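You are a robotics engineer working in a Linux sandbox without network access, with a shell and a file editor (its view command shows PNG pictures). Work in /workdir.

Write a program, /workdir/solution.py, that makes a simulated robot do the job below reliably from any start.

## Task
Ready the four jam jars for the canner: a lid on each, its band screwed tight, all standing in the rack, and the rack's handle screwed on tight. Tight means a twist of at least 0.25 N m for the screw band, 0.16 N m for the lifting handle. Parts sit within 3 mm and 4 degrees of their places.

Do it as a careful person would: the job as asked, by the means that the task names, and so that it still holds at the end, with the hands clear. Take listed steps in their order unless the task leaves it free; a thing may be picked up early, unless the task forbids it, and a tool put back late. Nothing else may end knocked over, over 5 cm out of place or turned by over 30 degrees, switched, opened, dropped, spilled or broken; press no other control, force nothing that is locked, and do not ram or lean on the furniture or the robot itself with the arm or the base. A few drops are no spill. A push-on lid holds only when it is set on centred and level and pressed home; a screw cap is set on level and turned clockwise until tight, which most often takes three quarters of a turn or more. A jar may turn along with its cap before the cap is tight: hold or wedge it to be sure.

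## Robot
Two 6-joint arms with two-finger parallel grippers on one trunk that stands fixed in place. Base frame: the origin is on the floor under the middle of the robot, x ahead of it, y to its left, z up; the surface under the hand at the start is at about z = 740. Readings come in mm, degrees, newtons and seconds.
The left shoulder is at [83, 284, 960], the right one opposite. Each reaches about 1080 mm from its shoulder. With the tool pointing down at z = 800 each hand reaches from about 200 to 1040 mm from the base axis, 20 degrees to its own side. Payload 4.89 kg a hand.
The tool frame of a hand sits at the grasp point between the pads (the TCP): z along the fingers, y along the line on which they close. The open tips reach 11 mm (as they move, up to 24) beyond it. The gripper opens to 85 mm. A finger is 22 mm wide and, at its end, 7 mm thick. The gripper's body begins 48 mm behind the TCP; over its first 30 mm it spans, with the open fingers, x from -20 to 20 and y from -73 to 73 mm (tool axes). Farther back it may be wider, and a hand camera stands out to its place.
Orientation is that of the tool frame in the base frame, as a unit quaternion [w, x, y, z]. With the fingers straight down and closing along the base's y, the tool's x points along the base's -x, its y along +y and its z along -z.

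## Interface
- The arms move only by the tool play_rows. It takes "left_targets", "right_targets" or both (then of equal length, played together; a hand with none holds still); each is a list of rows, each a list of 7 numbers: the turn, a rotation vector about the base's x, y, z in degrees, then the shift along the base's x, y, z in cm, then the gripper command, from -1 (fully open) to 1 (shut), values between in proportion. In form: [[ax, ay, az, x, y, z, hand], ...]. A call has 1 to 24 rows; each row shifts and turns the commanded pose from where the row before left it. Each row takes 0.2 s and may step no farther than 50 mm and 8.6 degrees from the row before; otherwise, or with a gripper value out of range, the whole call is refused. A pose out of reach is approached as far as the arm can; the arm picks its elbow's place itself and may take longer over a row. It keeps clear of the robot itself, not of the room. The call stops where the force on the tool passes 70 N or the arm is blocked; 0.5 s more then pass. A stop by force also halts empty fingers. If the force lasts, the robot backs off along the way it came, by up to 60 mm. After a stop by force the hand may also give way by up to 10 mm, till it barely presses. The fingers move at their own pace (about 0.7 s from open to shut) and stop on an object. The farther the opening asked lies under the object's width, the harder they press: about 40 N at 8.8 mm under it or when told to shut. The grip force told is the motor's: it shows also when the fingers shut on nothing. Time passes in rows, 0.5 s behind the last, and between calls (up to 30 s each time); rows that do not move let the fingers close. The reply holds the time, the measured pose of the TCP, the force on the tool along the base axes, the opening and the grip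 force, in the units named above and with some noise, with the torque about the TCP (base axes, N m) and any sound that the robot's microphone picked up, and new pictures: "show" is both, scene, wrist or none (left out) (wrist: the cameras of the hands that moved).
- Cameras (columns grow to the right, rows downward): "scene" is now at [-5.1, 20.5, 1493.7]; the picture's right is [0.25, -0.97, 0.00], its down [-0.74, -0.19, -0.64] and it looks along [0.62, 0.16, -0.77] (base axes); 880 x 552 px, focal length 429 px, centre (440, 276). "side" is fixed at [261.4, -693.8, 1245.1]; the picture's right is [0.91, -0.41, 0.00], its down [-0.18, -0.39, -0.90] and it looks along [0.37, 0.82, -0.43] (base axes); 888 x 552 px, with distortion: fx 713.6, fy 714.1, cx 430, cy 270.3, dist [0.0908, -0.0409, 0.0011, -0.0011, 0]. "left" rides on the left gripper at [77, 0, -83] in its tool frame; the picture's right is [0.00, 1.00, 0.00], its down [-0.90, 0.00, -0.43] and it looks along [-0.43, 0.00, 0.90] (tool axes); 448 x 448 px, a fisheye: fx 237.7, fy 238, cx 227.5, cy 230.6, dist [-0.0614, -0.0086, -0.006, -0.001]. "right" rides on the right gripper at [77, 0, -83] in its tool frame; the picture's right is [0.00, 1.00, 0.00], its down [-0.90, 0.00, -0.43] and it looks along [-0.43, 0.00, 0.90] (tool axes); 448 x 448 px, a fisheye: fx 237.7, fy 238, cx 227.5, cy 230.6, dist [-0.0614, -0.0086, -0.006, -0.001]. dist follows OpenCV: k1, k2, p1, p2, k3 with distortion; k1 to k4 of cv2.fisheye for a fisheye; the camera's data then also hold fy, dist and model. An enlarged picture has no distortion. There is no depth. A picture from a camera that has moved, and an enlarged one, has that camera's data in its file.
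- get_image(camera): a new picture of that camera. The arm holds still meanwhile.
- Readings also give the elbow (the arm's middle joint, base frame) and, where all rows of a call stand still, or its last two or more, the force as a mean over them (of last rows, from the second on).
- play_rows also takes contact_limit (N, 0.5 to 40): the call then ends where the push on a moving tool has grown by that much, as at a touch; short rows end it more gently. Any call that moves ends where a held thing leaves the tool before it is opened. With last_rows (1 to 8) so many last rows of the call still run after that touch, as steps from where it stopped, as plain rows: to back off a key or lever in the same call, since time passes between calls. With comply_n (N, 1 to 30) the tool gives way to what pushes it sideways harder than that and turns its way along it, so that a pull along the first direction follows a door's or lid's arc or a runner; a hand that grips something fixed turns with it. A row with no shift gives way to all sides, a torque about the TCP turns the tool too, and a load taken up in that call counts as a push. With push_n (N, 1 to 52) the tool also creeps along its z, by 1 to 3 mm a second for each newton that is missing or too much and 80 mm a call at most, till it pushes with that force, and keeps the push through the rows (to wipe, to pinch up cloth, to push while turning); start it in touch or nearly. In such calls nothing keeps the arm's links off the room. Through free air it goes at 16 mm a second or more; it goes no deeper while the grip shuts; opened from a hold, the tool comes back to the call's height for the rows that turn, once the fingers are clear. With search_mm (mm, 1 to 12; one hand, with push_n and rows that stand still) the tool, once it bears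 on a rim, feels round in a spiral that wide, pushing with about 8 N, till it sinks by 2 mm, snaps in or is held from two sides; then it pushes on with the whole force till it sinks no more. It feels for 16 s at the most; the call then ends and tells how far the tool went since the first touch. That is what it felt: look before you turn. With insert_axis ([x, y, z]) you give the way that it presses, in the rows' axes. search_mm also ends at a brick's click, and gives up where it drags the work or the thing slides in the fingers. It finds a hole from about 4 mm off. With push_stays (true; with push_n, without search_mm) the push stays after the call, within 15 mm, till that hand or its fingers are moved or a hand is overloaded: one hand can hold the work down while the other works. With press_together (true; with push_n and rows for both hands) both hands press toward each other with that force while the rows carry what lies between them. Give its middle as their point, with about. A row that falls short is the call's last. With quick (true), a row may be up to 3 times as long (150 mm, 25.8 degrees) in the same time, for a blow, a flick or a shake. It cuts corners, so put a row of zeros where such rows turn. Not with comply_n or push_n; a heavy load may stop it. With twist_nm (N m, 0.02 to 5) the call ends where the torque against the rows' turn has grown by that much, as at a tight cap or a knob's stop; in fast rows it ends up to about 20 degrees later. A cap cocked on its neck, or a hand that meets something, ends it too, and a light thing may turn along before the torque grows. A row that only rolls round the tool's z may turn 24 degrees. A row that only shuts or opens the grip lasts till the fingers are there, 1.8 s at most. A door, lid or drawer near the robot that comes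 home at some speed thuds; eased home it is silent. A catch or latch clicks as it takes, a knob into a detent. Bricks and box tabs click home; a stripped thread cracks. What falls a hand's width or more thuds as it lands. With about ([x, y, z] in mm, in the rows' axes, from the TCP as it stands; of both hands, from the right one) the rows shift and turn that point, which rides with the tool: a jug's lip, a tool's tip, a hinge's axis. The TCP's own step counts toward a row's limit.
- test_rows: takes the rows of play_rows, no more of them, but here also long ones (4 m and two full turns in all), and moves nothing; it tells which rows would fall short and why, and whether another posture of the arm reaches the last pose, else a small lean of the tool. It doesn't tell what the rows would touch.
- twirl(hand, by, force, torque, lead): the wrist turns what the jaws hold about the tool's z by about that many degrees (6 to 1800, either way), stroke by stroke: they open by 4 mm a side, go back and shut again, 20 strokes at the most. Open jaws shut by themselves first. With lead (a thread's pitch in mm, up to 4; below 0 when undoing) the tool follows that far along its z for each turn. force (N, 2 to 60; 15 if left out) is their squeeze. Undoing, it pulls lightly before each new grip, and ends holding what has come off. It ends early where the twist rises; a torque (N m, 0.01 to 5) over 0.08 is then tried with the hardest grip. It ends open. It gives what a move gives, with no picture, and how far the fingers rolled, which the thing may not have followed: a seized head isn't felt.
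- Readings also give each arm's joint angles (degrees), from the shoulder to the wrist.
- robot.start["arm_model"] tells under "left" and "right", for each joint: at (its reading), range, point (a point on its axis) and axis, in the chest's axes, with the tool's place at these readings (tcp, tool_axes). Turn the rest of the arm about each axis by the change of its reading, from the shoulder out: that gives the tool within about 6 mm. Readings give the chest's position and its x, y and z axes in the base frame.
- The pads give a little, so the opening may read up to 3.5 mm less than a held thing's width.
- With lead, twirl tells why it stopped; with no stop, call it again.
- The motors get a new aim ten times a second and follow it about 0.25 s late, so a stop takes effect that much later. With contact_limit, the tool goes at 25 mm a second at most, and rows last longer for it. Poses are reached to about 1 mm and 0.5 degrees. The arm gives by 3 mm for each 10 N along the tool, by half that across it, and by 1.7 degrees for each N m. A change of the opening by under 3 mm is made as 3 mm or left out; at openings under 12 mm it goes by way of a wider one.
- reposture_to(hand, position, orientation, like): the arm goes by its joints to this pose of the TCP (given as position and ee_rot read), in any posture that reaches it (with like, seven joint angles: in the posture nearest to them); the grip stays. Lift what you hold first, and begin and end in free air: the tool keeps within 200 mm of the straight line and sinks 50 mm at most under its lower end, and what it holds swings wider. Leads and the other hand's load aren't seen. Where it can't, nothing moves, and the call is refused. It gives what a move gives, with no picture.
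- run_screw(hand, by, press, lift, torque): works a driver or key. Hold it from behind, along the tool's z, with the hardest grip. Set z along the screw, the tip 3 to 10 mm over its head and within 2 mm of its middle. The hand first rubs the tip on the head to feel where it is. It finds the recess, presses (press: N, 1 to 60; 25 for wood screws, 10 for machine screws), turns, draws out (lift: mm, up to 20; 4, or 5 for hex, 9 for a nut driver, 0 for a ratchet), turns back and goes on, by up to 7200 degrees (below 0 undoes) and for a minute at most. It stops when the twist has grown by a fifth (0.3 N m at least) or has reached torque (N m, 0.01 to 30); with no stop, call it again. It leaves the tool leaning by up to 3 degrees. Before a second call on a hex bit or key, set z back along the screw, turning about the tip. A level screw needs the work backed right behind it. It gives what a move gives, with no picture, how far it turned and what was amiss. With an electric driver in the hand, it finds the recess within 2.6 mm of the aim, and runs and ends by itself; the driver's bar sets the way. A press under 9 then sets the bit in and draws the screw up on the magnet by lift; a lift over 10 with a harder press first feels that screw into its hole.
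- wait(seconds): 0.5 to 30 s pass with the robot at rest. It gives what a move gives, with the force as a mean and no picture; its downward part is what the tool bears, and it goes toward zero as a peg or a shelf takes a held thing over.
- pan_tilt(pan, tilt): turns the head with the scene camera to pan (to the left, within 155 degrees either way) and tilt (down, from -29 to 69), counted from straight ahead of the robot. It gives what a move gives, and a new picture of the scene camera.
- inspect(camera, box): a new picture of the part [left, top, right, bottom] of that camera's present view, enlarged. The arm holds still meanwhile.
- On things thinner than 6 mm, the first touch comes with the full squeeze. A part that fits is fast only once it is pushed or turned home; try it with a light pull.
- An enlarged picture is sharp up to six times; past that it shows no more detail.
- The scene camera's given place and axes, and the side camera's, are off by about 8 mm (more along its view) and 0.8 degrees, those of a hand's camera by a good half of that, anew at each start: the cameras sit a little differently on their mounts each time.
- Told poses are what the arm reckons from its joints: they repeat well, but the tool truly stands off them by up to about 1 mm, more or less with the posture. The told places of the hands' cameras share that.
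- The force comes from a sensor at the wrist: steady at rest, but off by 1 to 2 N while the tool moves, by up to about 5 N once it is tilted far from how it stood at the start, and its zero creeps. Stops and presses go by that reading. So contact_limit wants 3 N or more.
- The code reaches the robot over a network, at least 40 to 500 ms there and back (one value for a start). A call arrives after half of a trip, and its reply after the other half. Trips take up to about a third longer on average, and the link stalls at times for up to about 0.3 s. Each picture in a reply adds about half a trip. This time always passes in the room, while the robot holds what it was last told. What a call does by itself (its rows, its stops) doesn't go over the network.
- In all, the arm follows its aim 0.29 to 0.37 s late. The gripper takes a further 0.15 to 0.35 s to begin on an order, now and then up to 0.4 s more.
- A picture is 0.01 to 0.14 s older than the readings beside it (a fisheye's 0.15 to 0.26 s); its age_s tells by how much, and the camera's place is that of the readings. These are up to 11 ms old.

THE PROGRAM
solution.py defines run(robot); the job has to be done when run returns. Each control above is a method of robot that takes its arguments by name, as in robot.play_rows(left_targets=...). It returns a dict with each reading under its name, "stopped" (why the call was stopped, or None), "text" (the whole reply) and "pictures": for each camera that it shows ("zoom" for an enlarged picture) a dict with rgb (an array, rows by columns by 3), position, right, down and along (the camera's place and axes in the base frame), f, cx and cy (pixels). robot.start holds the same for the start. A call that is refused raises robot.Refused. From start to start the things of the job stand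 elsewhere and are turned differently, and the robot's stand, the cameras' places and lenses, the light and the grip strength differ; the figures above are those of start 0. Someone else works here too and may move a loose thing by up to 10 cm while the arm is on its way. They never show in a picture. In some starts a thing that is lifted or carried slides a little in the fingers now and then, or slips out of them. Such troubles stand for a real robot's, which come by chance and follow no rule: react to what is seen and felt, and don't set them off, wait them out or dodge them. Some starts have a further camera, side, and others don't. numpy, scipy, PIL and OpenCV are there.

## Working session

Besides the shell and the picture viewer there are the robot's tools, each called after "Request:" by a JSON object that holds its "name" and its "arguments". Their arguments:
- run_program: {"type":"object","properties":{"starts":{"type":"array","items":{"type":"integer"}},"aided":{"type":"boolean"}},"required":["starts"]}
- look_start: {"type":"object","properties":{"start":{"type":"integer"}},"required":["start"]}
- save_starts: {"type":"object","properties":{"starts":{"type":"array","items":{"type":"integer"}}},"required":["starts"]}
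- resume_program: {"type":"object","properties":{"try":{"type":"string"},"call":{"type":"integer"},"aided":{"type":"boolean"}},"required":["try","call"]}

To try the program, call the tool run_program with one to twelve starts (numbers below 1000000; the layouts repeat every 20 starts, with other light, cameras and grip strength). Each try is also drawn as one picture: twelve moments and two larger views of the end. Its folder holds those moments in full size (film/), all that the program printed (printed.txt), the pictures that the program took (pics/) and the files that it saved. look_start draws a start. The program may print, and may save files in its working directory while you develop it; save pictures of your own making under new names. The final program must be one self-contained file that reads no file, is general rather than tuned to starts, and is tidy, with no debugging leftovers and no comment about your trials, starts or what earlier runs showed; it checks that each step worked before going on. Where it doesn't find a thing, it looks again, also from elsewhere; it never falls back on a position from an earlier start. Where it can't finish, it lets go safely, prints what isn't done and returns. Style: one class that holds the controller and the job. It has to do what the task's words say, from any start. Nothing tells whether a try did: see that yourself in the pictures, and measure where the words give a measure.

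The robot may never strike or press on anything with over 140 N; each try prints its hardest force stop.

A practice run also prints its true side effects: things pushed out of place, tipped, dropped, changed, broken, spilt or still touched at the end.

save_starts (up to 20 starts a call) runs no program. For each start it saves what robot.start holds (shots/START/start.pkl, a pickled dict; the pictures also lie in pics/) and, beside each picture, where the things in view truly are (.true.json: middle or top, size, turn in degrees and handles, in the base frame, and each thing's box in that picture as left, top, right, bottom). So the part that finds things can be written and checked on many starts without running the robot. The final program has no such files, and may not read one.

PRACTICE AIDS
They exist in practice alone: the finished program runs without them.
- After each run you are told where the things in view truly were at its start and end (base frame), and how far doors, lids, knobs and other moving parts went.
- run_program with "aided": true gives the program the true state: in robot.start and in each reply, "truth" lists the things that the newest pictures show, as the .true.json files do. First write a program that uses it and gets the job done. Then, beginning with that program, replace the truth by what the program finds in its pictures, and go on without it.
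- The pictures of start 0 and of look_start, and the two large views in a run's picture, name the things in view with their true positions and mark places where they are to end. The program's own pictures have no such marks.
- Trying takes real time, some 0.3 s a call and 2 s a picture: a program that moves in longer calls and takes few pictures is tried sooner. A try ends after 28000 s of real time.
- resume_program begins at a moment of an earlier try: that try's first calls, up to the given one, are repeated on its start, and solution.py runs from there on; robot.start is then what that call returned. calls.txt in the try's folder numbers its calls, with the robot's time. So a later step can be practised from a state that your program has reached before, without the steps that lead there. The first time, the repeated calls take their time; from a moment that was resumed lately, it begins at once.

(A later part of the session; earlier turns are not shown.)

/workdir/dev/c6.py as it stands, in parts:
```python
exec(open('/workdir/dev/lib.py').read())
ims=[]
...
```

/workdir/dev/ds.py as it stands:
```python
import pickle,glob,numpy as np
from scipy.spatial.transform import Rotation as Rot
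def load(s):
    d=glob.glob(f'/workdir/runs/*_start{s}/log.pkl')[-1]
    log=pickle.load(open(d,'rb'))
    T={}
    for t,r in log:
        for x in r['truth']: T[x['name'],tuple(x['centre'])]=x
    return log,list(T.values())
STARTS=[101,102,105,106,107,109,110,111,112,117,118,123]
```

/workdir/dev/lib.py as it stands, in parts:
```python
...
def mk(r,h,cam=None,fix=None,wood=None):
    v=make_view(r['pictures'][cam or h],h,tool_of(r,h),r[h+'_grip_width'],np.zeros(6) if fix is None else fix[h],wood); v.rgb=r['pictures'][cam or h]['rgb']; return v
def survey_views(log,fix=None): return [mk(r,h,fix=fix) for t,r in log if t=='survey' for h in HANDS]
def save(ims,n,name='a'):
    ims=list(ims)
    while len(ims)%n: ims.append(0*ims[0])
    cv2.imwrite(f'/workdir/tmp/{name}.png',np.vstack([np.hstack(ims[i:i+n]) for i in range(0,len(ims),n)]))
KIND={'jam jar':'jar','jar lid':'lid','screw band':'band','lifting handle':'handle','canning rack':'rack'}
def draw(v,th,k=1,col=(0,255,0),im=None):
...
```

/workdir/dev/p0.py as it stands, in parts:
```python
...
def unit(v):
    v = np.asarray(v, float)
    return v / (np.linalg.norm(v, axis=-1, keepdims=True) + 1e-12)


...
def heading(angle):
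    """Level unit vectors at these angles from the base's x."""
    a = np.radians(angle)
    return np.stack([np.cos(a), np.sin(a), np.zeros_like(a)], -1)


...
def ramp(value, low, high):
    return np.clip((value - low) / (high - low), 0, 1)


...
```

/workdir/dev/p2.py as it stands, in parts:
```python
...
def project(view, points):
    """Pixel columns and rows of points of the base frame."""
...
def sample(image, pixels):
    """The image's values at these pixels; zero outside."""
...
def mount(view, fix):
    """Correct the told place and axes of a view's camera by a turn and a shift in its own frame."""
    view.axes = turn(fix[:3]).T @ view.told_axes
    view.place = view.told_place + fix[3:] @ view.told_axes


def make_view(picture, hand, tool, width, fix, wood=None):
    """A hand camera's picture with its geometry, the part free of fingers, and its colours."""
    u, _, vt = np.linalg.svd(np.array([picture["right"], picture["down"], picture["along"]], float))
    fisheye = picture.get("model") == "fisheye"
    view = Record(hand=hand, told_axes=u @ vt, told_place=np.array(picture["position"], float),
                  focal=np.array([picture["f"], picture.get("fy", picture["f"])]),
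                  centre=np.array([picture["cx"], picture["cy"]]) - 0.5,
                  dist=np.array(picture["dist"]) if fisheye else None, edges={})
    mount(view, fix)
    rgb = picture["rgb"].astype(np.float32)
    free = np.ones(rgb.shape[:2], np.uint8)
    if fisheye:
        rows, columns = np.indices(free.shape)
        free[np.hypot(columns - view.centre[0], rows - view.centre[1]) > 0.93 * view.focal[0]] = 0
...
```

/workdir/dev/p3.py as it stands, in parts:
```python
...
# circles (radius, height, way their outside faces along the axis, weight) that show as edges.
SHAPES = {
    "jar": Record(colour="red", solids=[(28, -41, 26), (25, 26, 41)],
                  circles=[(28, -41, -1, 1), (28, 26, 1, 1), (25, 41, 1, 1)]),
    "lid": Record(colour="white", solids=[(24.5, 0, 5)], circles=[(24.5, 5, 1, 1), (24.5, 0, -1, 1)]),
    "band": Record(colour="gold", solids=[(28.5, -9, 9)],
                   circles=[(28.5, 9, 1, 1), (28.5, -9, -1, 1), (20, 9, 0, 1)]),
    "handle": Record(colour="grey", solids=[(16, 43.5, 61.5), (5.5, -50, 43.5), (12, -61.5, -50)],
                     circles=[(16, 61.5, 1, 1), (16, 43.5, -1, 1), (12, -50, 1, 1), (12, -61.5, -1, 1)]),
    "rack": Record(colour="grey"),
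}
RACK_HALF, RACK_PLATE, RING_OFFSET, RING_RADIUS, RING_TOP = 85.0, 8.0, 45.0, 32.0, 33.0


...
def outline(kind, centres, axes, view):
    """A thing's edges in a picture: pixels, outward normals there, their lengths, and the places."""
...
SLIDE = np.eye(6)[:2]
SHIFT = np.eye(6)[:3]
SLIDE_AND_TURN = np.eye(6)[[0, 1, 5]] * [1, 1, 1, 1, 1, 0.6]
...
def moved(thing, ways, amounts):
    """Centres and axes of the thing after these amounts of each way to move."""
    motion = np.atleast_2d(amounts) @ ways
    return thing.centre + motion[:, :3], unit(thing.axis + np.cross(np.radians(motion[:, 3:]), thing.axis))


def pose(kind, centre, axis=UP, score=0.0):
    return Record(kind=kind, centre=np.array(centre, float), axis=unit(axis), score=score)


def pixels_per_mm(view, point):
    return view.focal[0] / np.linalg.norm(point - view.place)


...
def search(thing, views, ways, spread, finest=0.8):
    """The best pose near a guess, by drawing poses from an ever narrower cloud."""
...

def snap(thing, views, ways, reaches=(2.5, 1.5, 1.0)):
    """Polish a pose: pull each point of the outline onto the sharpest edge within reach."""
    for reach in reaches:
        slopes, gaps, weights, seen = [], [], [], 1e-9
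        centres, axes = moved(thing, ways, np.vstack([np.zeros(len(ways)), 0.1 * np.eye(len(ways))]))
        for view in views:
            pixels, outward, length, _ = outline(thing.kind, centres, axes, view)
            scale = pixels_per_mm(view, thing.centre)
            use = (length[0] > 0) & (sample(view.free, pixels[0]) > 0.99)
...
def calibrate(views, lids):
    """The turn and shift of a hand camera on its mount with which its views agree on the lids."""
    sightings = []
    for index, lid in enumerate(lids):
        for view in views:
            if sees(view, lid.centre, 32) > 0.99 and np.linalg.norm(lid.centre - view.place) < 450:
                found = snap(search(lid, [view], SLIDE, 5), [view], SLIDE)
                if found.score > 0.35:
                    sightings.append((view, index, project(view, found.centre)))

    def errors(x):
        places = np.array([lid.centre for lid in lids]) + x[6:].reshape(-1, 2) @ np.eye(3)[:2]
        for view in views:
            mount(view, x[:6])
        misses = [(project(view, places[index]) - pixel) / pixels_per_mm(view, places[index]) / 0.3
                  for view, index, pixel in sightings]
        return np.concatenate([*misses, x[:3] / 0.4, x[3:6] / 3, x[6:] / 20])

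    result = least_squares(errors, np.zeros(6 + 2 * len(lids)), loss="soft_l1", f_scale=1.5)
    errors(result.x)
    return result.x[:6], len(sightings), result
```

View /workdir/tmp/a.png

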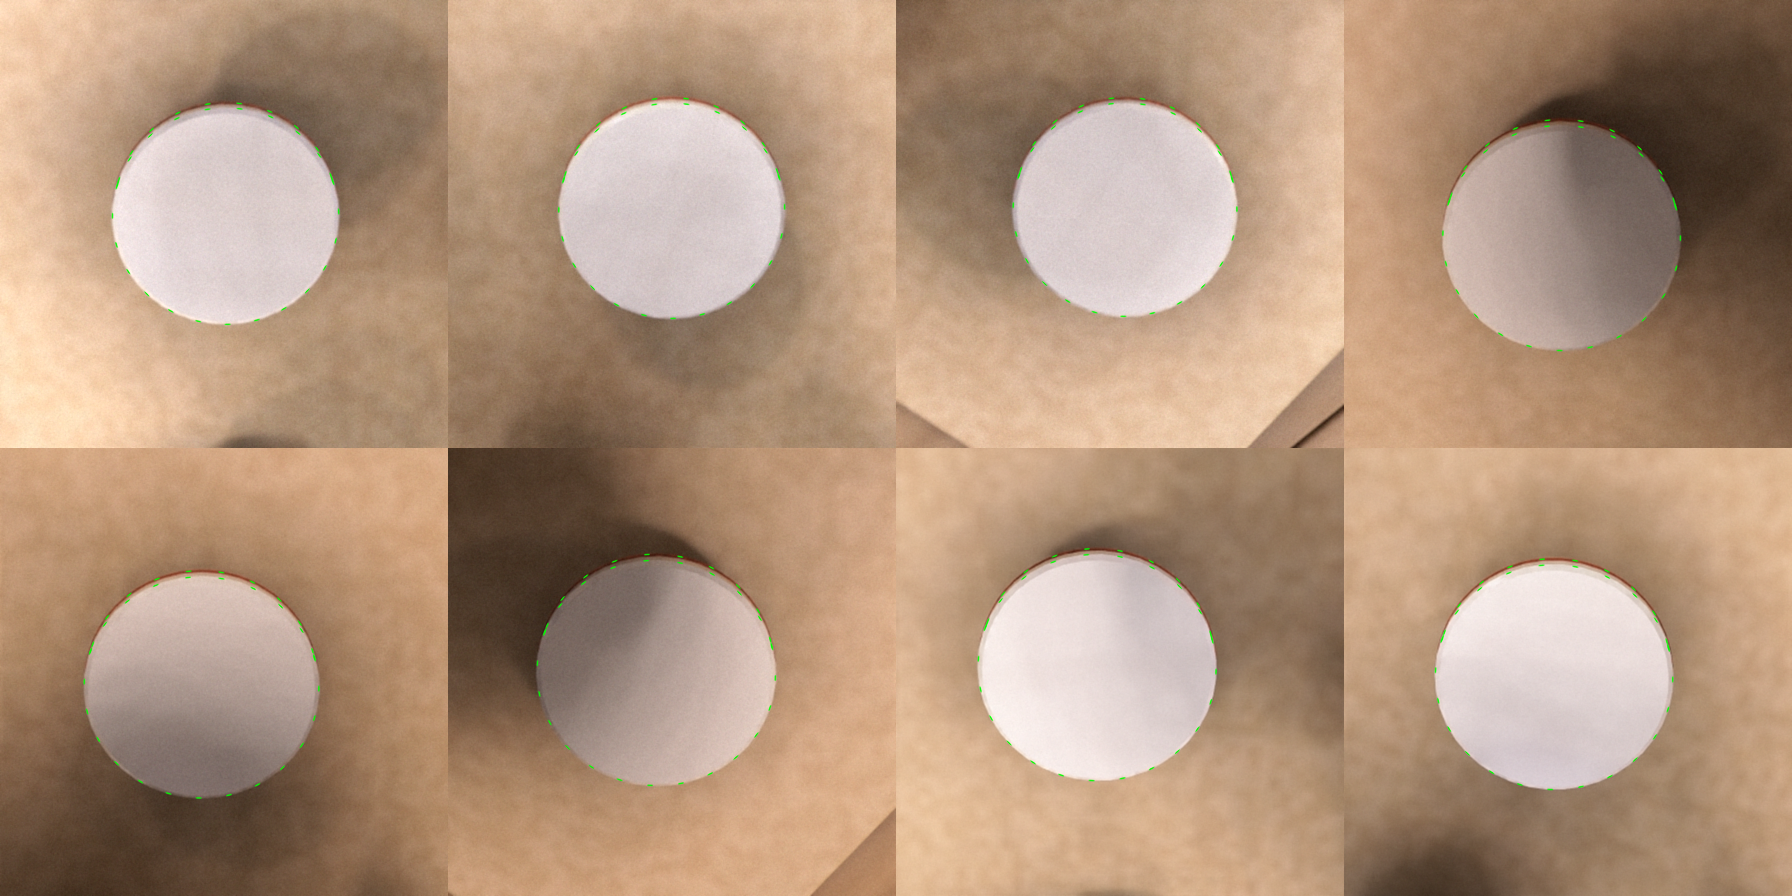

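```bash
cd /workdir && python - <<'E'
s=open('dev/p3.py').read()
i=s.index('def snap(')
s=s[:i]+'''def measure(thing, view, reach):
    """For each visible point of the outline, the sharpest edge within reach and its weight."""
    (pixels,), (normal,), (length,), (points,) = outline(thing.kind, thing.centre[None], thing.axis[None], view)
    use = (length > 0) & (sample(view.free, pixels) > 0.99)
    if not use.any():
        return None
    pixels, normal, scale = pixels[use], normal[use], pixels_per_mm(view, thing.centre)
    offsets = np.linspace(-1.3, 1.3, 21) * max(reach * scale, 1.5)
    sideways = normal[:, None, ::-1] * [1, -1] * max(1.0, scale)
    line = pixels[:, None] + offsets[:, None] * normal[:, None]
    strip = sum(sample(view.smooth, line + k * sideways) for k in (-1, 0, 1)) / 3
    change = np.linalg.norm(np.gradient(strip, offsets, axis=1), axis=-1)
    change *= (sample(view.free, line) > 0.99) / (strip.mean((1, 2))[:, None] + 30)
    peak = 1 + np.argmax((change * np.exp(-0.5 * np.linspace(-1.2, 1.2, 21) ** 2))[:, 1:-1], 1)
    before, at, after = (change[np.arange(len(peak)), peak + k] for k in (-1, 0, 1))
    bend = np.minimum(before - 2 * at + after, -1e-9)
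    gap = offsets[peak] + np.clip((before - after) / (2 * bend), -1.5, 1.5) * (offsets[1] - offsets[0])
    full = length[use] * min(scale, 3)
    return Record(view=view, arms=points[use] - thing.centre, normal=normal, scale=scale, full=full.sum(),
                  target=pixels + gap[:, None] * normal,
                  weight=full * ramp(at - np.percentile(change, 25, axis=1), 0.012, 0.06))


def gaps(edges, points):
    """How far (mm) the measured edges lie outside these points."""
    return np.sum((edges.target - project(edges.view, points)) * edges.normal, -1) / edges.scale


def snap(thing, views, ways, reaches=(2.5, 1.5, 1.0)):
    """Polish a pose by pulling its outline onto the edges; its score is the share that fits."""
    steps = 0.1 * np.vstack([np.zeros(6), ways])[:, None]
    for reach in reaches:
        found = [edges for edges in (measure(thing, view, reach) for view in views) if edges]
        if not found:
            return pose(thing.kind, thing.centre, thing.axis)
        table = np.hstack([gaps(e, thing.centre + e.arms + steps[..., :3] + np.cross(np.radians(steps[..., 3:]), e.arms))
                           for e in found])
        gap, slope, weight = table[0], 10 * (table[0] - table[1:]), np.concatenate([e.weight for e in found])
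        amounts = np.zeros(len(ways))
        for _ in range(6):
            trust = weight / (1 + ((gap - amounts @ slope) / (0.5 * reach)) ** 2)
            amounts = np.linalg.solve((slope * trust) @ slope.T + 0.5 * np.eye(len(ways)), slope @ (trust * gap))
        (centre,), (axis,) = moved(thing, ways, amounts)
        thing = pose(thing.kind, centre, axis, trust.sum() / sum(e.full for e in found))
    return thing


def sees(view, point, radius):
    """The share of a level disc about the point that the view shows."""
    return sample(view.free, project(view, point + radius * heading(np.arange(0, 360, 30)))).mean()


def calibrate(views, things, slack=20):
    """The turn and shift of a hand camera on its mount with which its views agree on level things."""
    sightings = []
    for index, thing in enumerate(things):
        for view in views:
            if sees(view, thing.centre, 32) > 0.99 and np.linalg.norm(thing.centre - view.place) < 450:
                found = search(search(thing, [view], SLIDE, 7, 2), [view], SHIFT, 3)
                if found.score > 0.6:
                    sightings.append((index, measure(snap(found, [view], SHIFT), view, 1.2)))
    sightings = [(index, edges) for index, edges in sightings if edges]

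    def errors(x):
        places = np.array([thing.centre for thing in things]) + x[8:].reshape(-1, 2) @ np.eye(3)[:2]
        for view in views:
            mount(view, x[:7])
        misses = [(gaps(e, places[index] + e.arms) - x[7] / e.scale) * np.sqrt(e.weight / 30) / 0.3
                  for index, e in sightings]
        return np.concatenate([*misses, x[:3] / 0.5, x[3:6] / [4, 4, 8], x[6:8] / [3, 1], x[8:] / slack])

    result = least_squares(errors, np.zeros(8 + 2 * len(things)), loss="soft_l1", f_scale=0.7)
    errors(result.x)
    return result.x[:7], sightings, result

'''
s=s.replace('''solids=[(24.5, 0, 5)], circles=[(24.5, 5, 1, 1), (24.5, 0, -1, 1)])''','''solids=[(24.2, 1, 4.5)], circles=[(24.2, 4.5, 1, 1), (24.2, 1, -1, 1)])''')
open('dev/p3.py','w').write(s)
s=open('dev/p2.py').read()
s=s.replace("view.place = view.told_place + fix[3:] @ view.told_axes","view.place = view.told_place + fix[3:6] @ view.told_axes\n    view.focal = view.told_focal * (1 + fix[6] / 100)")
s=s.replace("focal=np.array([picture[\"f\"]","told_focal=np.array([picture[\"f\"]")
open('dev/p2.py','w').write(s)
s=open('dev/lib.py').read().replace('np.zeros(6) if','np.zeros(7) if'); open('dev/lib.py','w').write(s)
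E
cat > dev/c4.py <<'E'
exec(open('/workdir/dev/lib.py').read())
FIX={}
for s in STARTS:
    log,T=load(s); lids=[pose('lid',t['centre']) for t in T if t['name']=='jar lid']; FIX[s]={}
    bands=[pose('band',t['centre']) for t in T if t['name']=='screw band' and t['tilt']<1]
    for h in HANDS:
        t0=time.time()
        V=[mk(r,h) for t,r in log if t=='survey' or r['hand']==h]
        fix,S,res=calibrate(V,lids+bands*(h=='left'),slack=20 if h=='right' else 1); FIX[s][h]=fix
        e=res.fun[:-len(res.x)]*.3
        print(s,h,res.x[:8],len(S),'rms %.2f'%(np.sqrt((e**2).mean())),'lids',res.x[8:].reshape(-1,2).mean(0),'%.1fs'%(time.time()-t0))
pickle.dump(FIX,open('/workdir/tmp/fix.pkl','wb'))
E
python dev/c4.py
```

```text
101 left [-0.   -0.17  0.2   3.84 -0.3   0.15 -0.   -0.1 ] 29 rms 0.42 lids [0.42 0.31] 3.8s
101 right [ 0.02  0.25 -0.19 -0.67  6.05 -7.46 -0.3   0.02] 36 rms 0.20 lids [-0.3  -0.98] 2.8s
102 left [-0.11  0.12  0.24  2.31 -3.84 -4.59  0.1  -0.27] 36 rms 0.55 lids [-0.12 -0.42] 3.3s
102 right [ 0.15  0.04  0.18  2.75 -1.31 -5.52 -0.41 -0.12] 43 rms 0.20 lids [ 2.32 -0.08] 2.7s
105 left [ 0.04  0.27  0.   -1.75 -0.06 -3.36 -0.6  -0.11] 35 rms 0.39 lids [ 1.66 -1.91] 3.4s
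105 right [ 0.17  0.3   0.12 -1.76 -1.49 -3.7   0.13 -0.09] 39 rms 0.19 lids [-0.29  0.67] 2.4s
106 left [ 0.18  0.4  -0.39  0.11 -2.65  4.34 -0.04 -0.15] 25 rms 0.33 lids [ 0.69 -0.56] 2.2s
106 right [-0.09 -0.11  0.01 -4.48  1.08  7.5   0.16 -0.22] 31 rms 0.22 lids [-0.66  0.67] 2.1s
107 left [ 0.1   0.31  0.13  2.03  4.11 -4.38  0.07 -0.04] 30 rms 0.39 lids [ 0.08 -0.81] 3.1s
107 right [ 0.02  0.88 -0.18  0.08  0.18  2.54  0.05 -0.13] 45 rms 0.21 lids [ 1.66 -1.24] 3.0s
109 left [-0.13  0.28 -0.02  3.85  2.9   0.27  0.1  -0.28] 24 rms 0.38 lids [ 0.04 -0.52] 2.5s
109 right [-0.28 -0.24 -0.13 -3.38 -2.79  1.07 -0.18 -0.1 ] 39 rms 0.19 lids [-1.76  0.25] 2.5s
110 left [ 0.21  0.16  0.2   0.49  4.51  0.3   0.94 -0.01] 8 rms 0.39 lids [ 0.5 -0.2] 1.4s
110 right [-0.15 -0.11 -0.28  5.5   0.85  3.38  0.12 -0.07] 44 rms 0.21 lids [-0.32  1.6 ] 2.8s
111 left [ 0.55 -0.33  0.06  4.8   1.08 -9.53  0.97 -0.14] 5 rms 0.21 lids [0.05 0.17] 0.9s
111 right [-0.66 -0.5   0.51  0.25 -2.12 -2.73 -0.02 -0.12] 42 rms 0.20 lids [-1.78 -0.69] 2.7s
112 left [ 0.02 -0.22 -0.04 -1.39  1.28 -6.5   0.08 -0.11] 27 rms 0.74 lids [-0.32 -0.57] 2.9s
112 right [-0.33 -0.01  0.2  -1.21  3.84 -9.07 -0.1  -0.06] 41 rms 0.22 lids [ 2.12 -1.22] 2.6s
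117 left [-0.11 -0.03  0.63  2.78 -0.61 -6.78 -0.51 -0.07] 17 rms 0.36 lids [-0.28 -0.74] 2.3s
117 right [-0.24  0.05  0.13  2.82  0.05  1.69 -0.15 -0.14] 36 rms 0.20 lids [ 0.21 -1.63] 2.3s
118 left [-0.08 -0.25 -0.41  2.86  3.21 -4.82  0.19 -0.18] 33 rms 0.45 lids [-0.41 -0.95] 3.6s
118 right [ 0.27  0.3  -0.37 -1.73  2.26  4.04 -0.04 -0.09] 44 rms 0.20 lids [ 1.04 -0.58] 2.8s
123 left [-0.21  0.32 -0.35  4.05  1.38  2.48  0.21  0.03] 22 rms 0.48 lids [-0.51 -0.99] 2.4s
123 right [-0.36 -0.25  0.62 -0.59 -1.28 -2.18 -0.03 -0.13] 42 rms 0.21 lids [0.8  0.93] 2.6s
```

```bash
cd /workdir && python - <<'E'
s=open('dev/p3.py').read()
s=s.replace("x[8:].reshape","x[7:].reshape").replace("mount(view, x[:7])","mount(view, x[:6])").replace("x[7] / e.scale","x[6] / e.scale").replace("x[6:8] / [3, 1], x[8:] / slack","x[6:7], x[7:] / slack").replace("np.zeros(8 + 2","np.zeros(7 + 2").replace("result.x[:7]","result.x[:6]")
open('dev/p3.py','w').write(s)
s=open('dev/p2.py').read()
s=s.replace("fix[3:6] @ view.told_axes\n    view.focal = view.told_focal * (1 + fix[6] / 100)","fix[3:] @ view.told_axes").replace("told_focal","focal")
open('dev/p2.py','w').write(s)
s=open('dev/lib.py').read().replace('np.zeros(7) if','np.zeros(6) if'); s+="FIX=pickle.load(open('/workdir/tmp/fix.pkl','rb'))\n"; open('dev/lib.py','w').write(s)
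s=open('dev/c4.py').read().replace('x[:8]','x[:7]').replace('x[8:]','x[7:]'); open('dev/c4.py','w').write(s)
E
python dev/c4.py >/dev/null
cat > dev/c7.py <<'E'
exec(open('/workdir/dev/lib.py').read())
ims=[]; name=sys.argv[1]; k=KIND[name]
for s in STARTS:
    log,T=load(s); n=0
    for t,r in log:
        if t=='look' and r['thing']['name']==name and r['thing']['tilt']<1 and n<1:
            h=r['hand']; v=mk(r,h,fix=FIX[s]); z=mk(r,h,'zoom',FIX[s],v.wood); l=pose(k,r['thing']['centre']); W=SLIDE
            if k=='rack': l=pose(k,l.centre*[1,1,0]+UP*740,heading(r['thing']['yaw'])); W=SLIDE_AND_TURN
            a=search(l,[z],W,3); b=snap(a,[z],W); print(s,b.centre-l.centre,'%.2f %.2f'%(a.score,b.score)); n+=1
            ims.append(draw(z,b))
save(ims[:12],4)
E
python dev/c7.py 'jam jar'
```

```text
101 [-1.05  0.68  0.  ] 0.71 0.46
102 [-1.05 -0.17  0.  ] 0.76 0.48
105 [ 0.23 -0.23  0.  ] 0.78 0.46
106 [-0.19 -1.34  0.  ] 0.72 0.48
107 [-0.15 -0.83  0.  ] 0.77 0.54
109 [-0.12 -0.42  0.  ] 0.72 0.50
110 [ 1.3  -0.13  0.  ] 0.81 0.53
111 [-0.96  0.35  0.  ] 0.78 0.49
112 [-1.    1.03  0.  ] 0.84 0.51
117 [-0.94 -0.25  0.  ] 0.77 0.53
118 [-0.9   0.61  0.  ] 0.84 0.51
123 [-1.67 -1.11  0.  ] 0.76 0.50
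```

View /workdir/tmp/a.png

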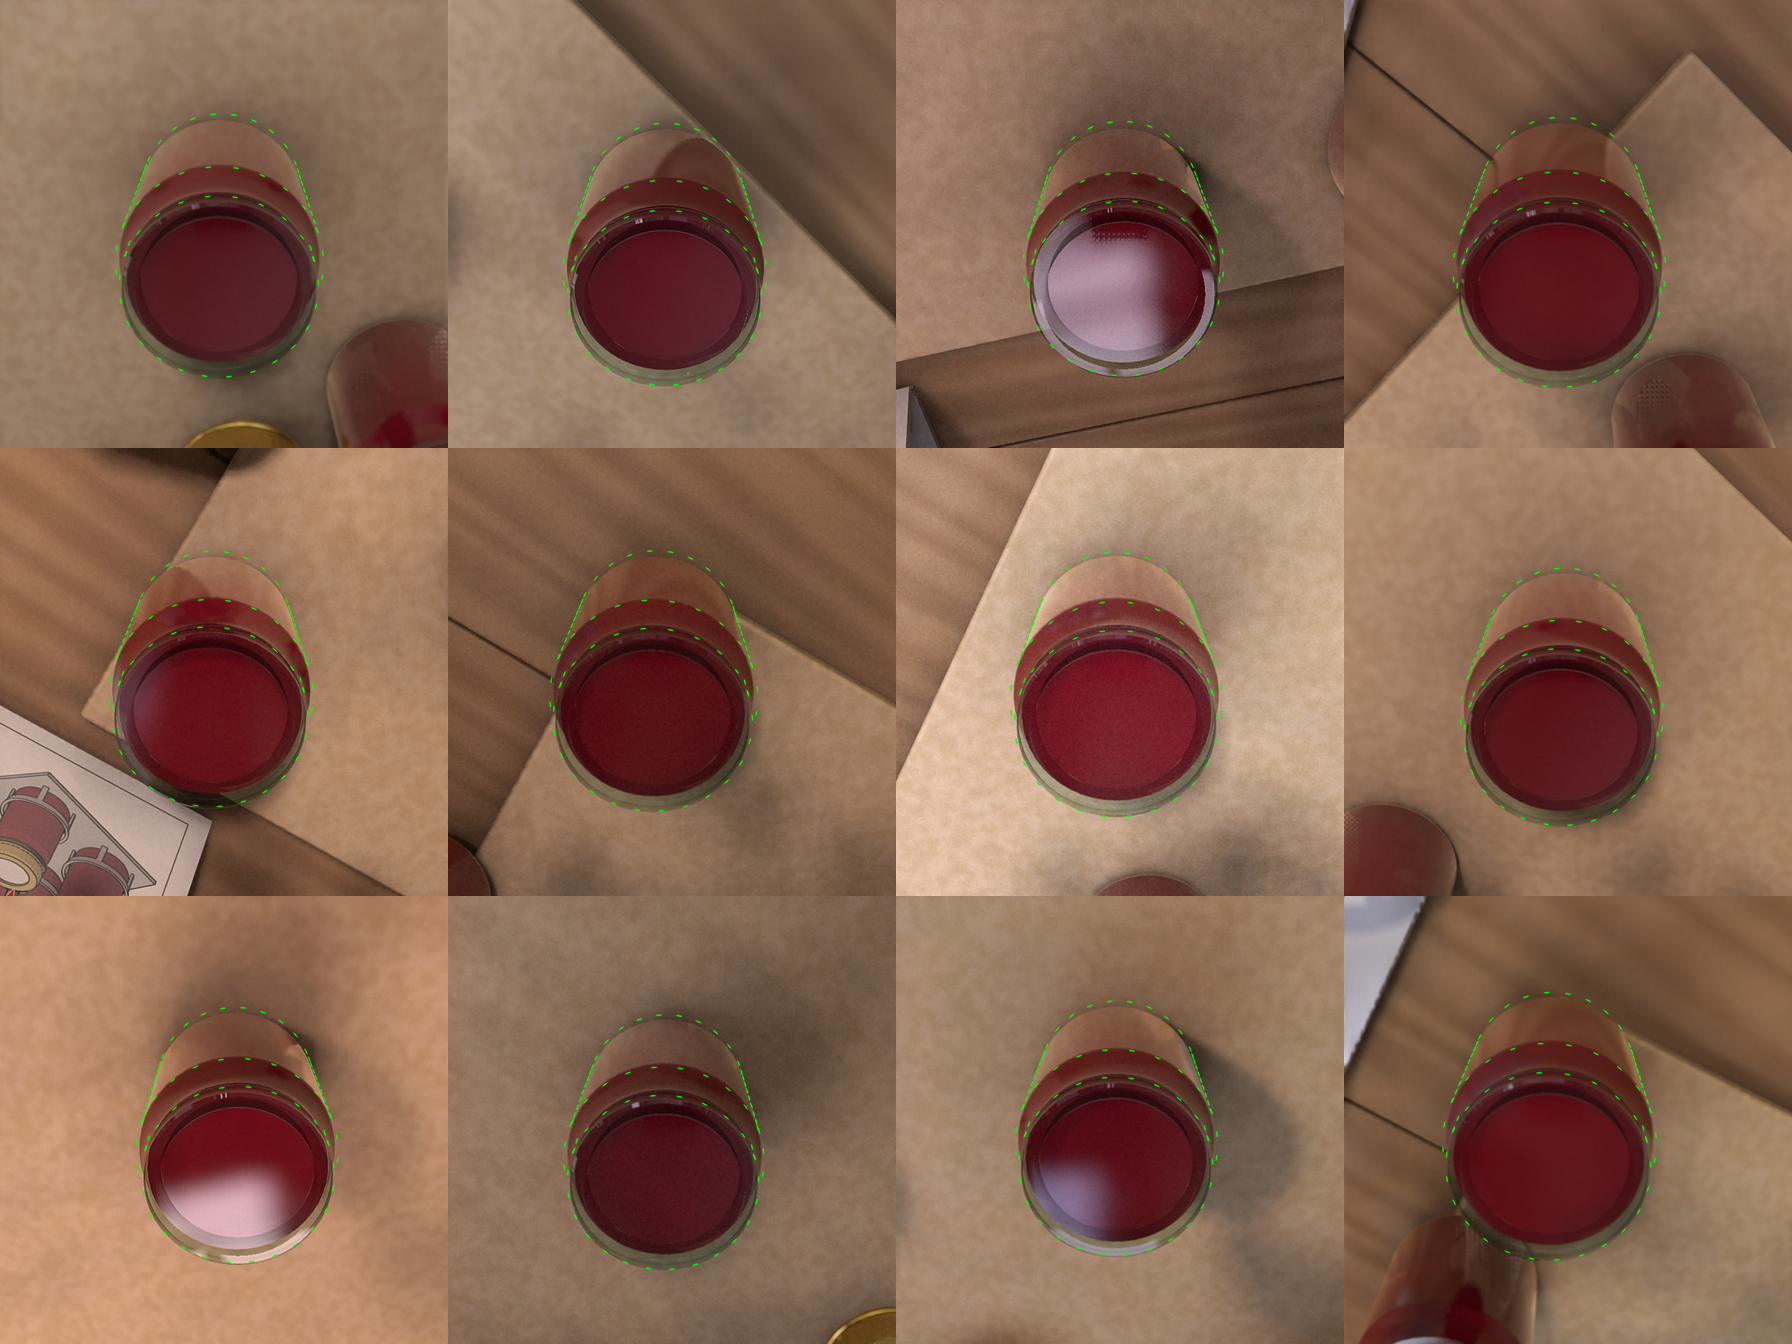

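```bash
cd /workdir && cat > dev/c8.py <<'E'
exec(open('/workdir/dev/lib.py').read())
out=[]
for name,rs,hs in (('jam jar',(14,32),(-46,46)),('screw band',(14,32),(-14,14)),('lifting handle',(2,20),(-66,66)),('jar lid',(14,32),(-8,10))):
  k=KIND[name]; R,H=np.meshgrid(np.arange(*rs,.25),np.arange(hs[1],hs[0],-.5)); acc=[0,0,0]; n=0
  for s in STARTS:
    log,T=load(s)
    for t,r in log:
        if t!='survey' and r['thing']['name']==name and r['thing']['tilt']<1 and (k!='lid' or r['hand']=='right'):
            h=r['hand']; v=mk(r,h,fix=FIX[s]); z=mk(r,h,'zoom',FIX[s],v.wood); l=pose(k,r['thing']['centre']); W=SLIDE
            b=snap(search(l,[z],W,3),[z],W); n+=1
            g=cv2.GaussianBlur(z.rgb.astype(np.float32),(0,0),.8); gx,gy=cv2.Sobel(g,-1,1,0)/8,cv2.Sobel(g,-1,0,1)/8
            d=z.place-b.centre; a0=np.degrees(np.arctan2(d[1],d[0]))
            for j,ph in enumerate((np.r_[-80:81:8],np.r_[100:261:8])):
                P=b.centre+R[...,None,None]*heading(a0+ph)+H[...,None,None]*UP; u=project(z,P); tn=unit(project(z,P+heading(a0+ph+90))-u)
                e=np.linalg.norm(sample(gx,u)*tn[...,1:]-sample(gy,u)*tn[...,:1],axis=-1)
                acc[j]=acc[j]+(e/(e+8)).mean(-1)
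  for j in (0,1):
    A=acc[j]/n; pk=(A==ndimage.maximum_filter(A,(7,5)))&(A>np.percentile(A,70))
    print(name,n,['near','far'][j],[(float(R[i]),float(H[i]),round(float(A[i]),2)) for i in zip(*np.nonzero(pk))])
    im=cv2.applyColorMap(cv2.resize((255*(A-A.min())/np.ptp(A)).astype(np.uint8),None,fx=3,fy=4,interpolation=cv2.INTER_CUBIC),cv2.COLORMAP_INFERNO)
    for hh in range(-60,70,10):
        if hs[0]<hh<hs[1]: cv2.putText(im,str(hh),(0,int((hs[1]-hh)*8)+5),0,.4,(0,255,0))
    for rr in range(rs[0]+2,rs[1],4): cv2.putText(im,str(rr),(int((rr-rs[0])*12)-5,12),0,.4,(0,255,0))
    out.append(np.pad(im,((0,1060-len(im)),(0,4),(0,0))))
save(out,8)
E
python dev/c8.py
```

```text
jam jar 35 near [(25.5, 45.0, 0.44), (24.25, 43.5, 0.52), (24.5, 41.5, 0.5), (20.0, 41.0, 0.55), (31.5, 38.5, 0.3), (20.25, 34.5, 0.49), (24.0, 34.5, 0.58), (19.5, 25.0, 0.41), (27.5, 22.0, 0.7), (18.0, 14.0, 0.44), (28.0, 2.0, 0.31), (28.0, -4.5, 0.32), (28.0, -12.0, 0.32), (28.0, -31.0, 0.54)]
jam jar 35 far [(17.75, 46.0, 0.39), (20.0, 46.0, 0.43), (26.25, 46.0, 0.15), (24.0, 43.0, 0.67), (27.75, 42.5, 0.15), (29.25, 40.0, 0.15), (31.5, 38.0, 0.15), (25.75, 36.0, 0.49), (20.25, 35.0, 0.42), (24.0, 35.0, 0.66), (26.5, 30.0, 0.56), (27.75, 21.0, 0.36), (31.5, 14.5, 0.31), (27.0, 12.0, 0.2), (26.75, 2.5, 0.15), (29.25, 0.5, 0.19), (26.75, -1.5, 0.15), (26.5, -10.5, 0.15), (26.25, -13.0, 0.15), (31.75, -22.0, 0.18), (31.75, -24.5, 0.18), (31.75, -34.0, 0.18), (31.5, -38.0, 0.17), (14.25, -41.0, 0.18), (14.0, -45.5, 0.2)]
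screw band 36 near [(30.25, 12.5, 0.31), (19.5, 10.0, 0.65), (27.0, 8.5, 0.45), (15.5, -8.5, 0.37), (28.5, -8.5, 0.52)]
screw band 36 far [(19.5, 8.5, 0.69), (27.5, 8.5, 0.52)]
lifting handle 10 near [(12.0, 64.5, 0.41), (16.0, 61.0, 0.53), (16.0, 47.5, 0.69), (5.75, 9.5, 0.33), (16.5, 6.0, 0.34), (2.0, 3.5, 0.36), (7.75, -14.5, 0.33), (5.5, -15.0, 0.38), (9.5, -22.0, 0.53), (5.5, -23.0, 0.38), (5.0, -39.5, 0.8), (11.0, -43.5, 0.73), (2.0, -52.0, 0.71), (12.5, -53.5, 0.4), (9.75, -64.5, 0.41), (3.5, -65.5, 0.52), (6.0, -65.5, 0.56)]
lifting handle 10 far [(11.75, 65.0, 0.39), (15.5, 61.0, 0.72), (13.25, 1.5, 0.22), (5.75, 0.5, 0.22), (6.5, -1.5, 0.23), (8.25, -5.0, 0.23), (2.0, -6.0, 0.36), (9.5, -9.0, 0.23), (10.5, -11.0, 0.23), (5.5, -28.0, 0.36), (5.75, -34.5, 0.35), (5.75, -39.0, 0.35), (14.25, -42.0, 0.31), (11.0, -44.0, 0.55), (6.5, -56.5, 0.34), (7.0, -59.0, 0.33), (6.25, -62.5, 0.33), (12.0, -64.5, 0.34), (2.0, -65.5, 0.63), (7.25, -65.5, 0.33), (9.0, -65.5, 0.32)]
jar lid 36 near [(23.25, 5.5, 0.46), (24.25, 2.0, 0.84), (26.25, 1.0, 0.15)]
jar lid 36 far [(25.25, 10.0, 0.11), (28.75, 9.0, 0.11), (25.75, 8.0, 0.11), (27.0, 6.5, 0.11), (31.0, 6.5, 0.12), (24.25, 4.5, 0.79), (27.5, 4.0, 0.11), (30.25, 0.5, 0.11), (28.75, 0.0, 0.11), (31.75, 0.0, 0.11), (31.75, -6.5, 0.11)]
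```

View /workdir/tmp/a.png

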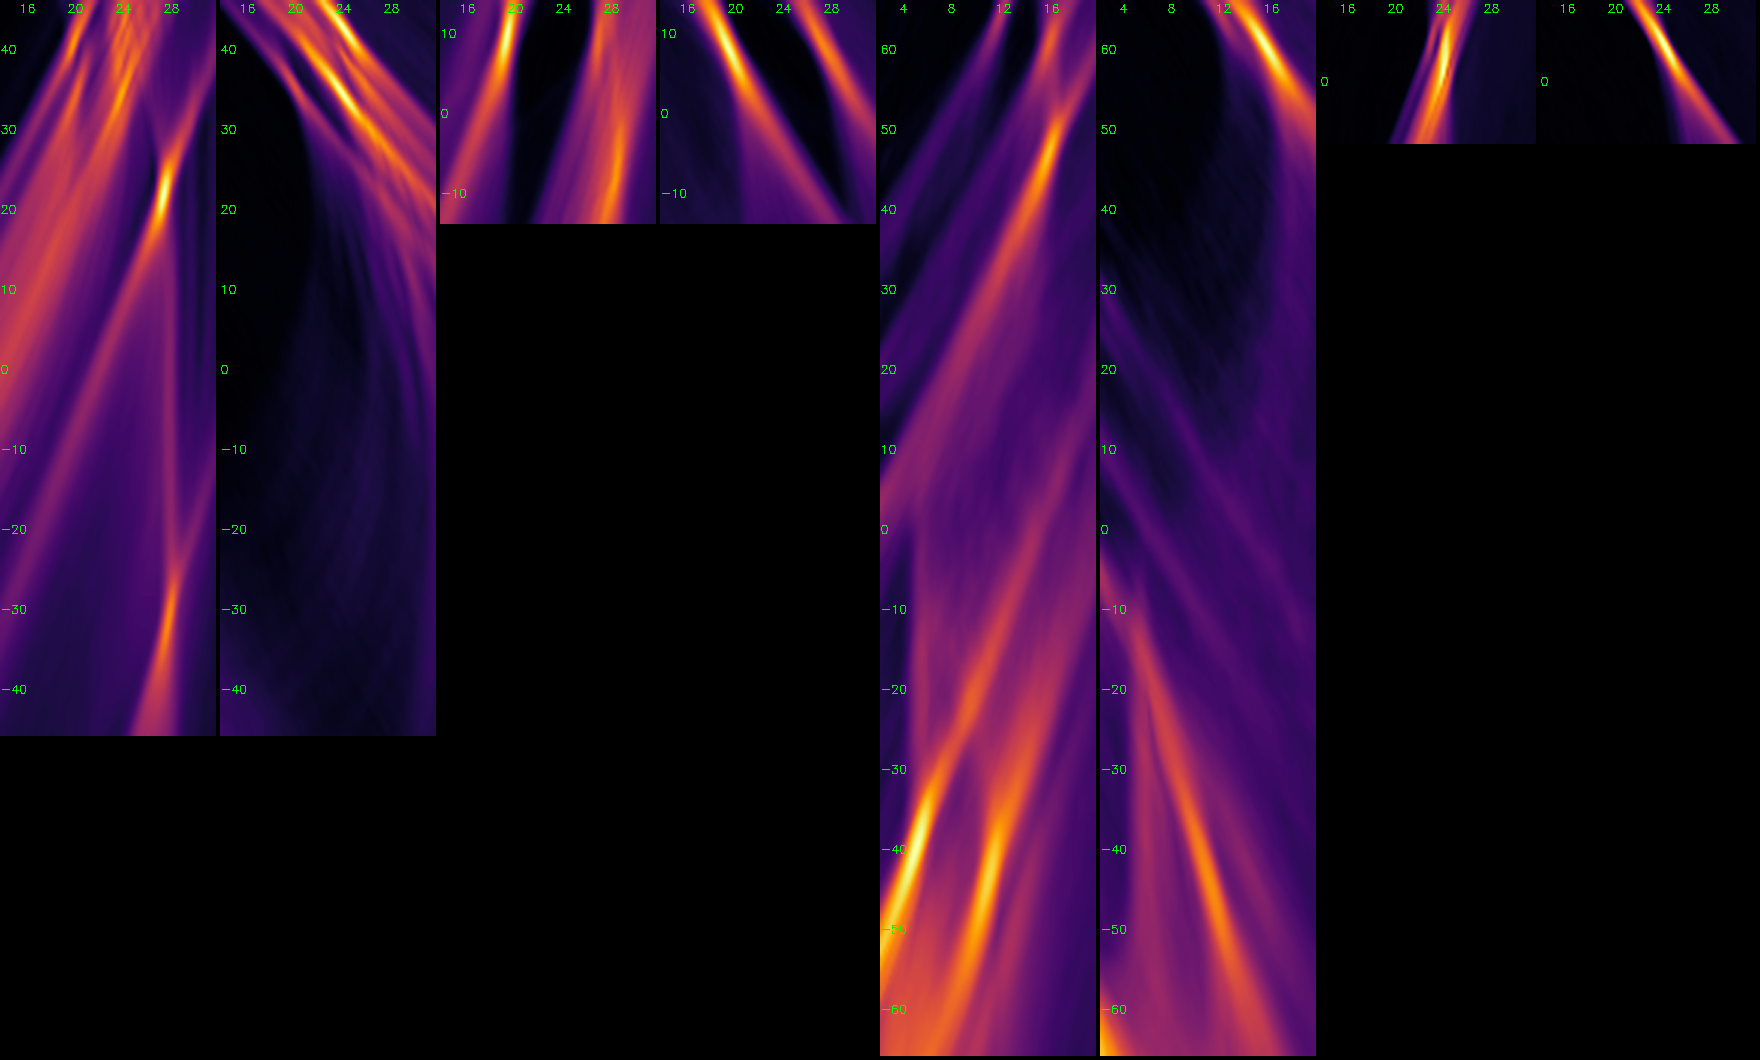

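```bash
cd /workdir && python - <<'E'
s=open('dev/p3.py').read()
i=s.index('SHAPES = {'); j=s.index('RACK_HALF')
s=s[:i]+'''SHAPES = {
    "jar": Record(colour="red", solids=[(23, -41, -35), (27.8, -35, 22), (24, 22, 41)],
                  circles=[(23, -41, -1, 1), (27.8, -35, -1, 1), (27.8, 22, 1, 1), (24, 34, 1, 1), (24, 41, 1, 1),
                           (20, 41, 0, 0.5)]),
    "lid": Record(colour="white", solids=[(24.2, 1.5, 4.5)], circles=[(24.2, 4.5, 1, 1), (24.2, 1.5, -1, 1)]),
    "band": Record(colour="gold", solids=[(28.3, -8.5, 4), (27.3, 4, 9)],
                   circles=[(27.3, 9, 1, 1), (28.3, -8.5, -1, 1), (19.5, 9, 0, 1.5)]),
    "handle": Record(colour="grey", solids=[(15.8, 46, 61), (5, -44, 46), (11, -61.5, -44)],
                     circles=[(15.8, 61, 1, 1), (15.8, 46, -1, 1), (11, -44, 1, 1), (11, -61.5, -1, 1)]),
    "rack": Record(colour="grey"),
}
'''+s[j:]
open('dev/p3.py','w').write(s)
E
python dev/c8.py | cut -c1-420; python dev/c7.py 'jam jar' | tr '\n' ' '; python dev/c7.py 'screw band'| tr '\n' ' '; python dev/c7.py 'lifting handle'
```

```text
jam jar 35 near [(24.25, 42.0, 0.55), (23.75, 40.0, 0.53), (20.0, 39.5, 0.59), (31.75, 38.0, 0.31), (24.0, 37.5, 0.52), (24.25, 34.0, 0.61), (20.25, 33.5, 0.51), (19.0, 24.5, 0.41), (19.5, 22.5, 0.41), (27.5, 20.5, 0.73), (20.0, 19.0, 0.44), (18.25, 13.5, 0.45), (15.0, 2.0, 0.42), (28.0, -1.0, 0.32), (28.0, -3.5, 0.32), (28.25, -9.5, 0.32), (28.0, -33.0, 0.58)]
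jam jar 35 far [(17.5, 46.0, 0.39), (26.0, 46.0, 0.15), (26.75, 45.0, 0.15), (27.5, 44.0, 0.15), (24.5, 41.5, 0.65), (30.25, 38.0, 0.15), (31.5, 36.5, 0.15), (25.75, 35.5, 0.48), (20.25, 34.5, 0.43), (24.25, 33.5, 0.68), (26.5, 29.5, 0.58), (27.75, 20.5, 0.37), (31.5, 20.5, 0.42), (31.75, 13.0, 0.31), (27.0, 11.5, 0.2), (27.25, 9.5, 0.2), (26.75, -0.5, 0.15), (29.75, -3.0, 0.19), (26.5, -15.0, 0.16), (31.75, -17.5, 0
screw band 36 near [(27.25, 9.5, 0.62), (19.5, 9.0, 0.82), (28.5, 5.0, 0.41), (27.5, -1.0, 0.38), (28.75, -3.5, 0.51), (28.75, -8.0, 0.56)]
screw band 36 far [(19.25, 9.5, 0.73), (27.25, 9.0, 0.67)]
lifting handle 10 near [(11.75, 64.0, 0.46), (16.0, 61.0, 0.54), (15.75, 46.5, 0.73), (5.25, 13.0, 0.37), (16.5, 6.0, 0.34), (2.0, 3.0, 0.41), (5.5, -15.0, 0.38), (11.0, -15.0, 0.48), (9.5, -20.5, 0.53), (5.5, -22.0, 0.38), (4.75, -40.0, 0.83), (11.0, -43.0, 0.75), (12.5, -51.0, 0.4), (9.75, -64.0, 0.42), (3.5, -65.5, 0.53), (6.0, -65.5, 0.58)]
lifting handle 10 far [(12.0, 64.0, 0.4), (15.75, 60.5, 0.77), (12.5, 3.5, 0.22), (6.5, -2.0, 0.23), (7.75, -4.5, 0.23), (2.0, -6.5, 0.38), (9.5, -9.0, 0.24), (18.0, -11.0, 0.23), (10.5, -11.5, 0.23), (5.5, -27.0, 0.36), (5.75, -39.0, 0.36), (14.0, -41.0, 0.31), (11.25, -45.0, 0.56), (5.5, -46.5, 0.33), (5.25, -49.5, 0.33), (6.5, -57.0, 0.34), (7.0, -59.5, 0.34), (2.0, -63.5, 0.67)]
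jar lid 36 near [(27.75, 8.0, 0.14), (23.25, 6.0, 0.46), (24.25, 2.5, 0.84), (26.25, 1.0, 0.15)]
jar lid 36 far [(25.25, 10.0, 0.11), (27.75, 10.0, 0.11), (29.5, 10.0, 0.11), (28.75, 9.0, 0.11), (25.75, 8.0, 0.11), (26.75, 7.5, 0.11), (31.0, 6.5, 0.11), (31.75, 6.5, 0.11), (24.5, 4.0, 0.79), (27.75, 3.5, 0.11), (30.25, 0.5, 0.11), (28.75, 0.0, 0.11), (31.75, -6.5, 0.11)]
101 [-0.58  0.96  0.  ] 1.05 0.68 102 [-0.82  0.16  0.  ] 1.03 0.62 105 [ 0.89 -0.49  0.  ] 1.02 0.71 106 [ 0.15 -1.18  0.  ] 1.01 0.69 107 [ 0.24 -0.69  0.  ] 1.06 0.69 109 [ 0.46 -0.3   0.  ] 0.99 0.68 110 [ 1.15 -0.19  0.  ] 1.08 0.71 111 [-0.66  0.56  0.  ] 1.10 0.73 112 [-0.64  0.93  0.  ] 1.14 0.72 117 [-0.94 -0.16  0.  ] 1.04 0.69 118 [-0.44  0.43  0.  ] 1.11 0.70 123 [-1.51 -1.01  0.  ] 1.04 0.62 101 [0.74 1.37 0.  ] 1.67 0.91 102 [-0.02  0.19  0.  ] 1.69 0.86 105 [ 2.1  -0.25  0.  ] 1.65 0.77 106 [0.13 0.19 0.  ] 1.63 0.67 107 [ 0.58 -0.37  0.  ] 1.67 0.63 109 [-0.1   0.07  0.  ] 1.66 0.77 110 [ 2.05 -0.76  0.  ] 1.62 0.69 111 [-0.79 -0.25  0.  ] 1.66 0.71 112 [0.17 0.67 0.  ] 1.69 0.86 117 [-0.18  0.3   0.  ] 1.64 0.71 118 [-0.05  0.17  0.  ] 1.63 0.73 123 [-0.22 -0.11  0.  ] 1.64 0.64 101 [-0.72  0.    0.  ] 0.87 0.66
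102 [1.79 1.2  0.  ] 0.91 0.62
106 [-1.85  1.44  0.  ] 0.80 0.63
109 [-2.14  0.25  0.  ] 0.84 0.66
110 [-1.16  1.87  0.  ] 0.84 0.69
111 [-1.8  -0.03  0.  ] 0.83 0.73
112 [ 1.02 -0.31  0.  ] 0.87 0.64
117 [-0.82 -0.69  0.  ] 0.85 0.65
118 [0.48 0.02 0.  ] 0.92 0.69
123 [-0.09  1.07  0.  ] 0.82 0.66
```

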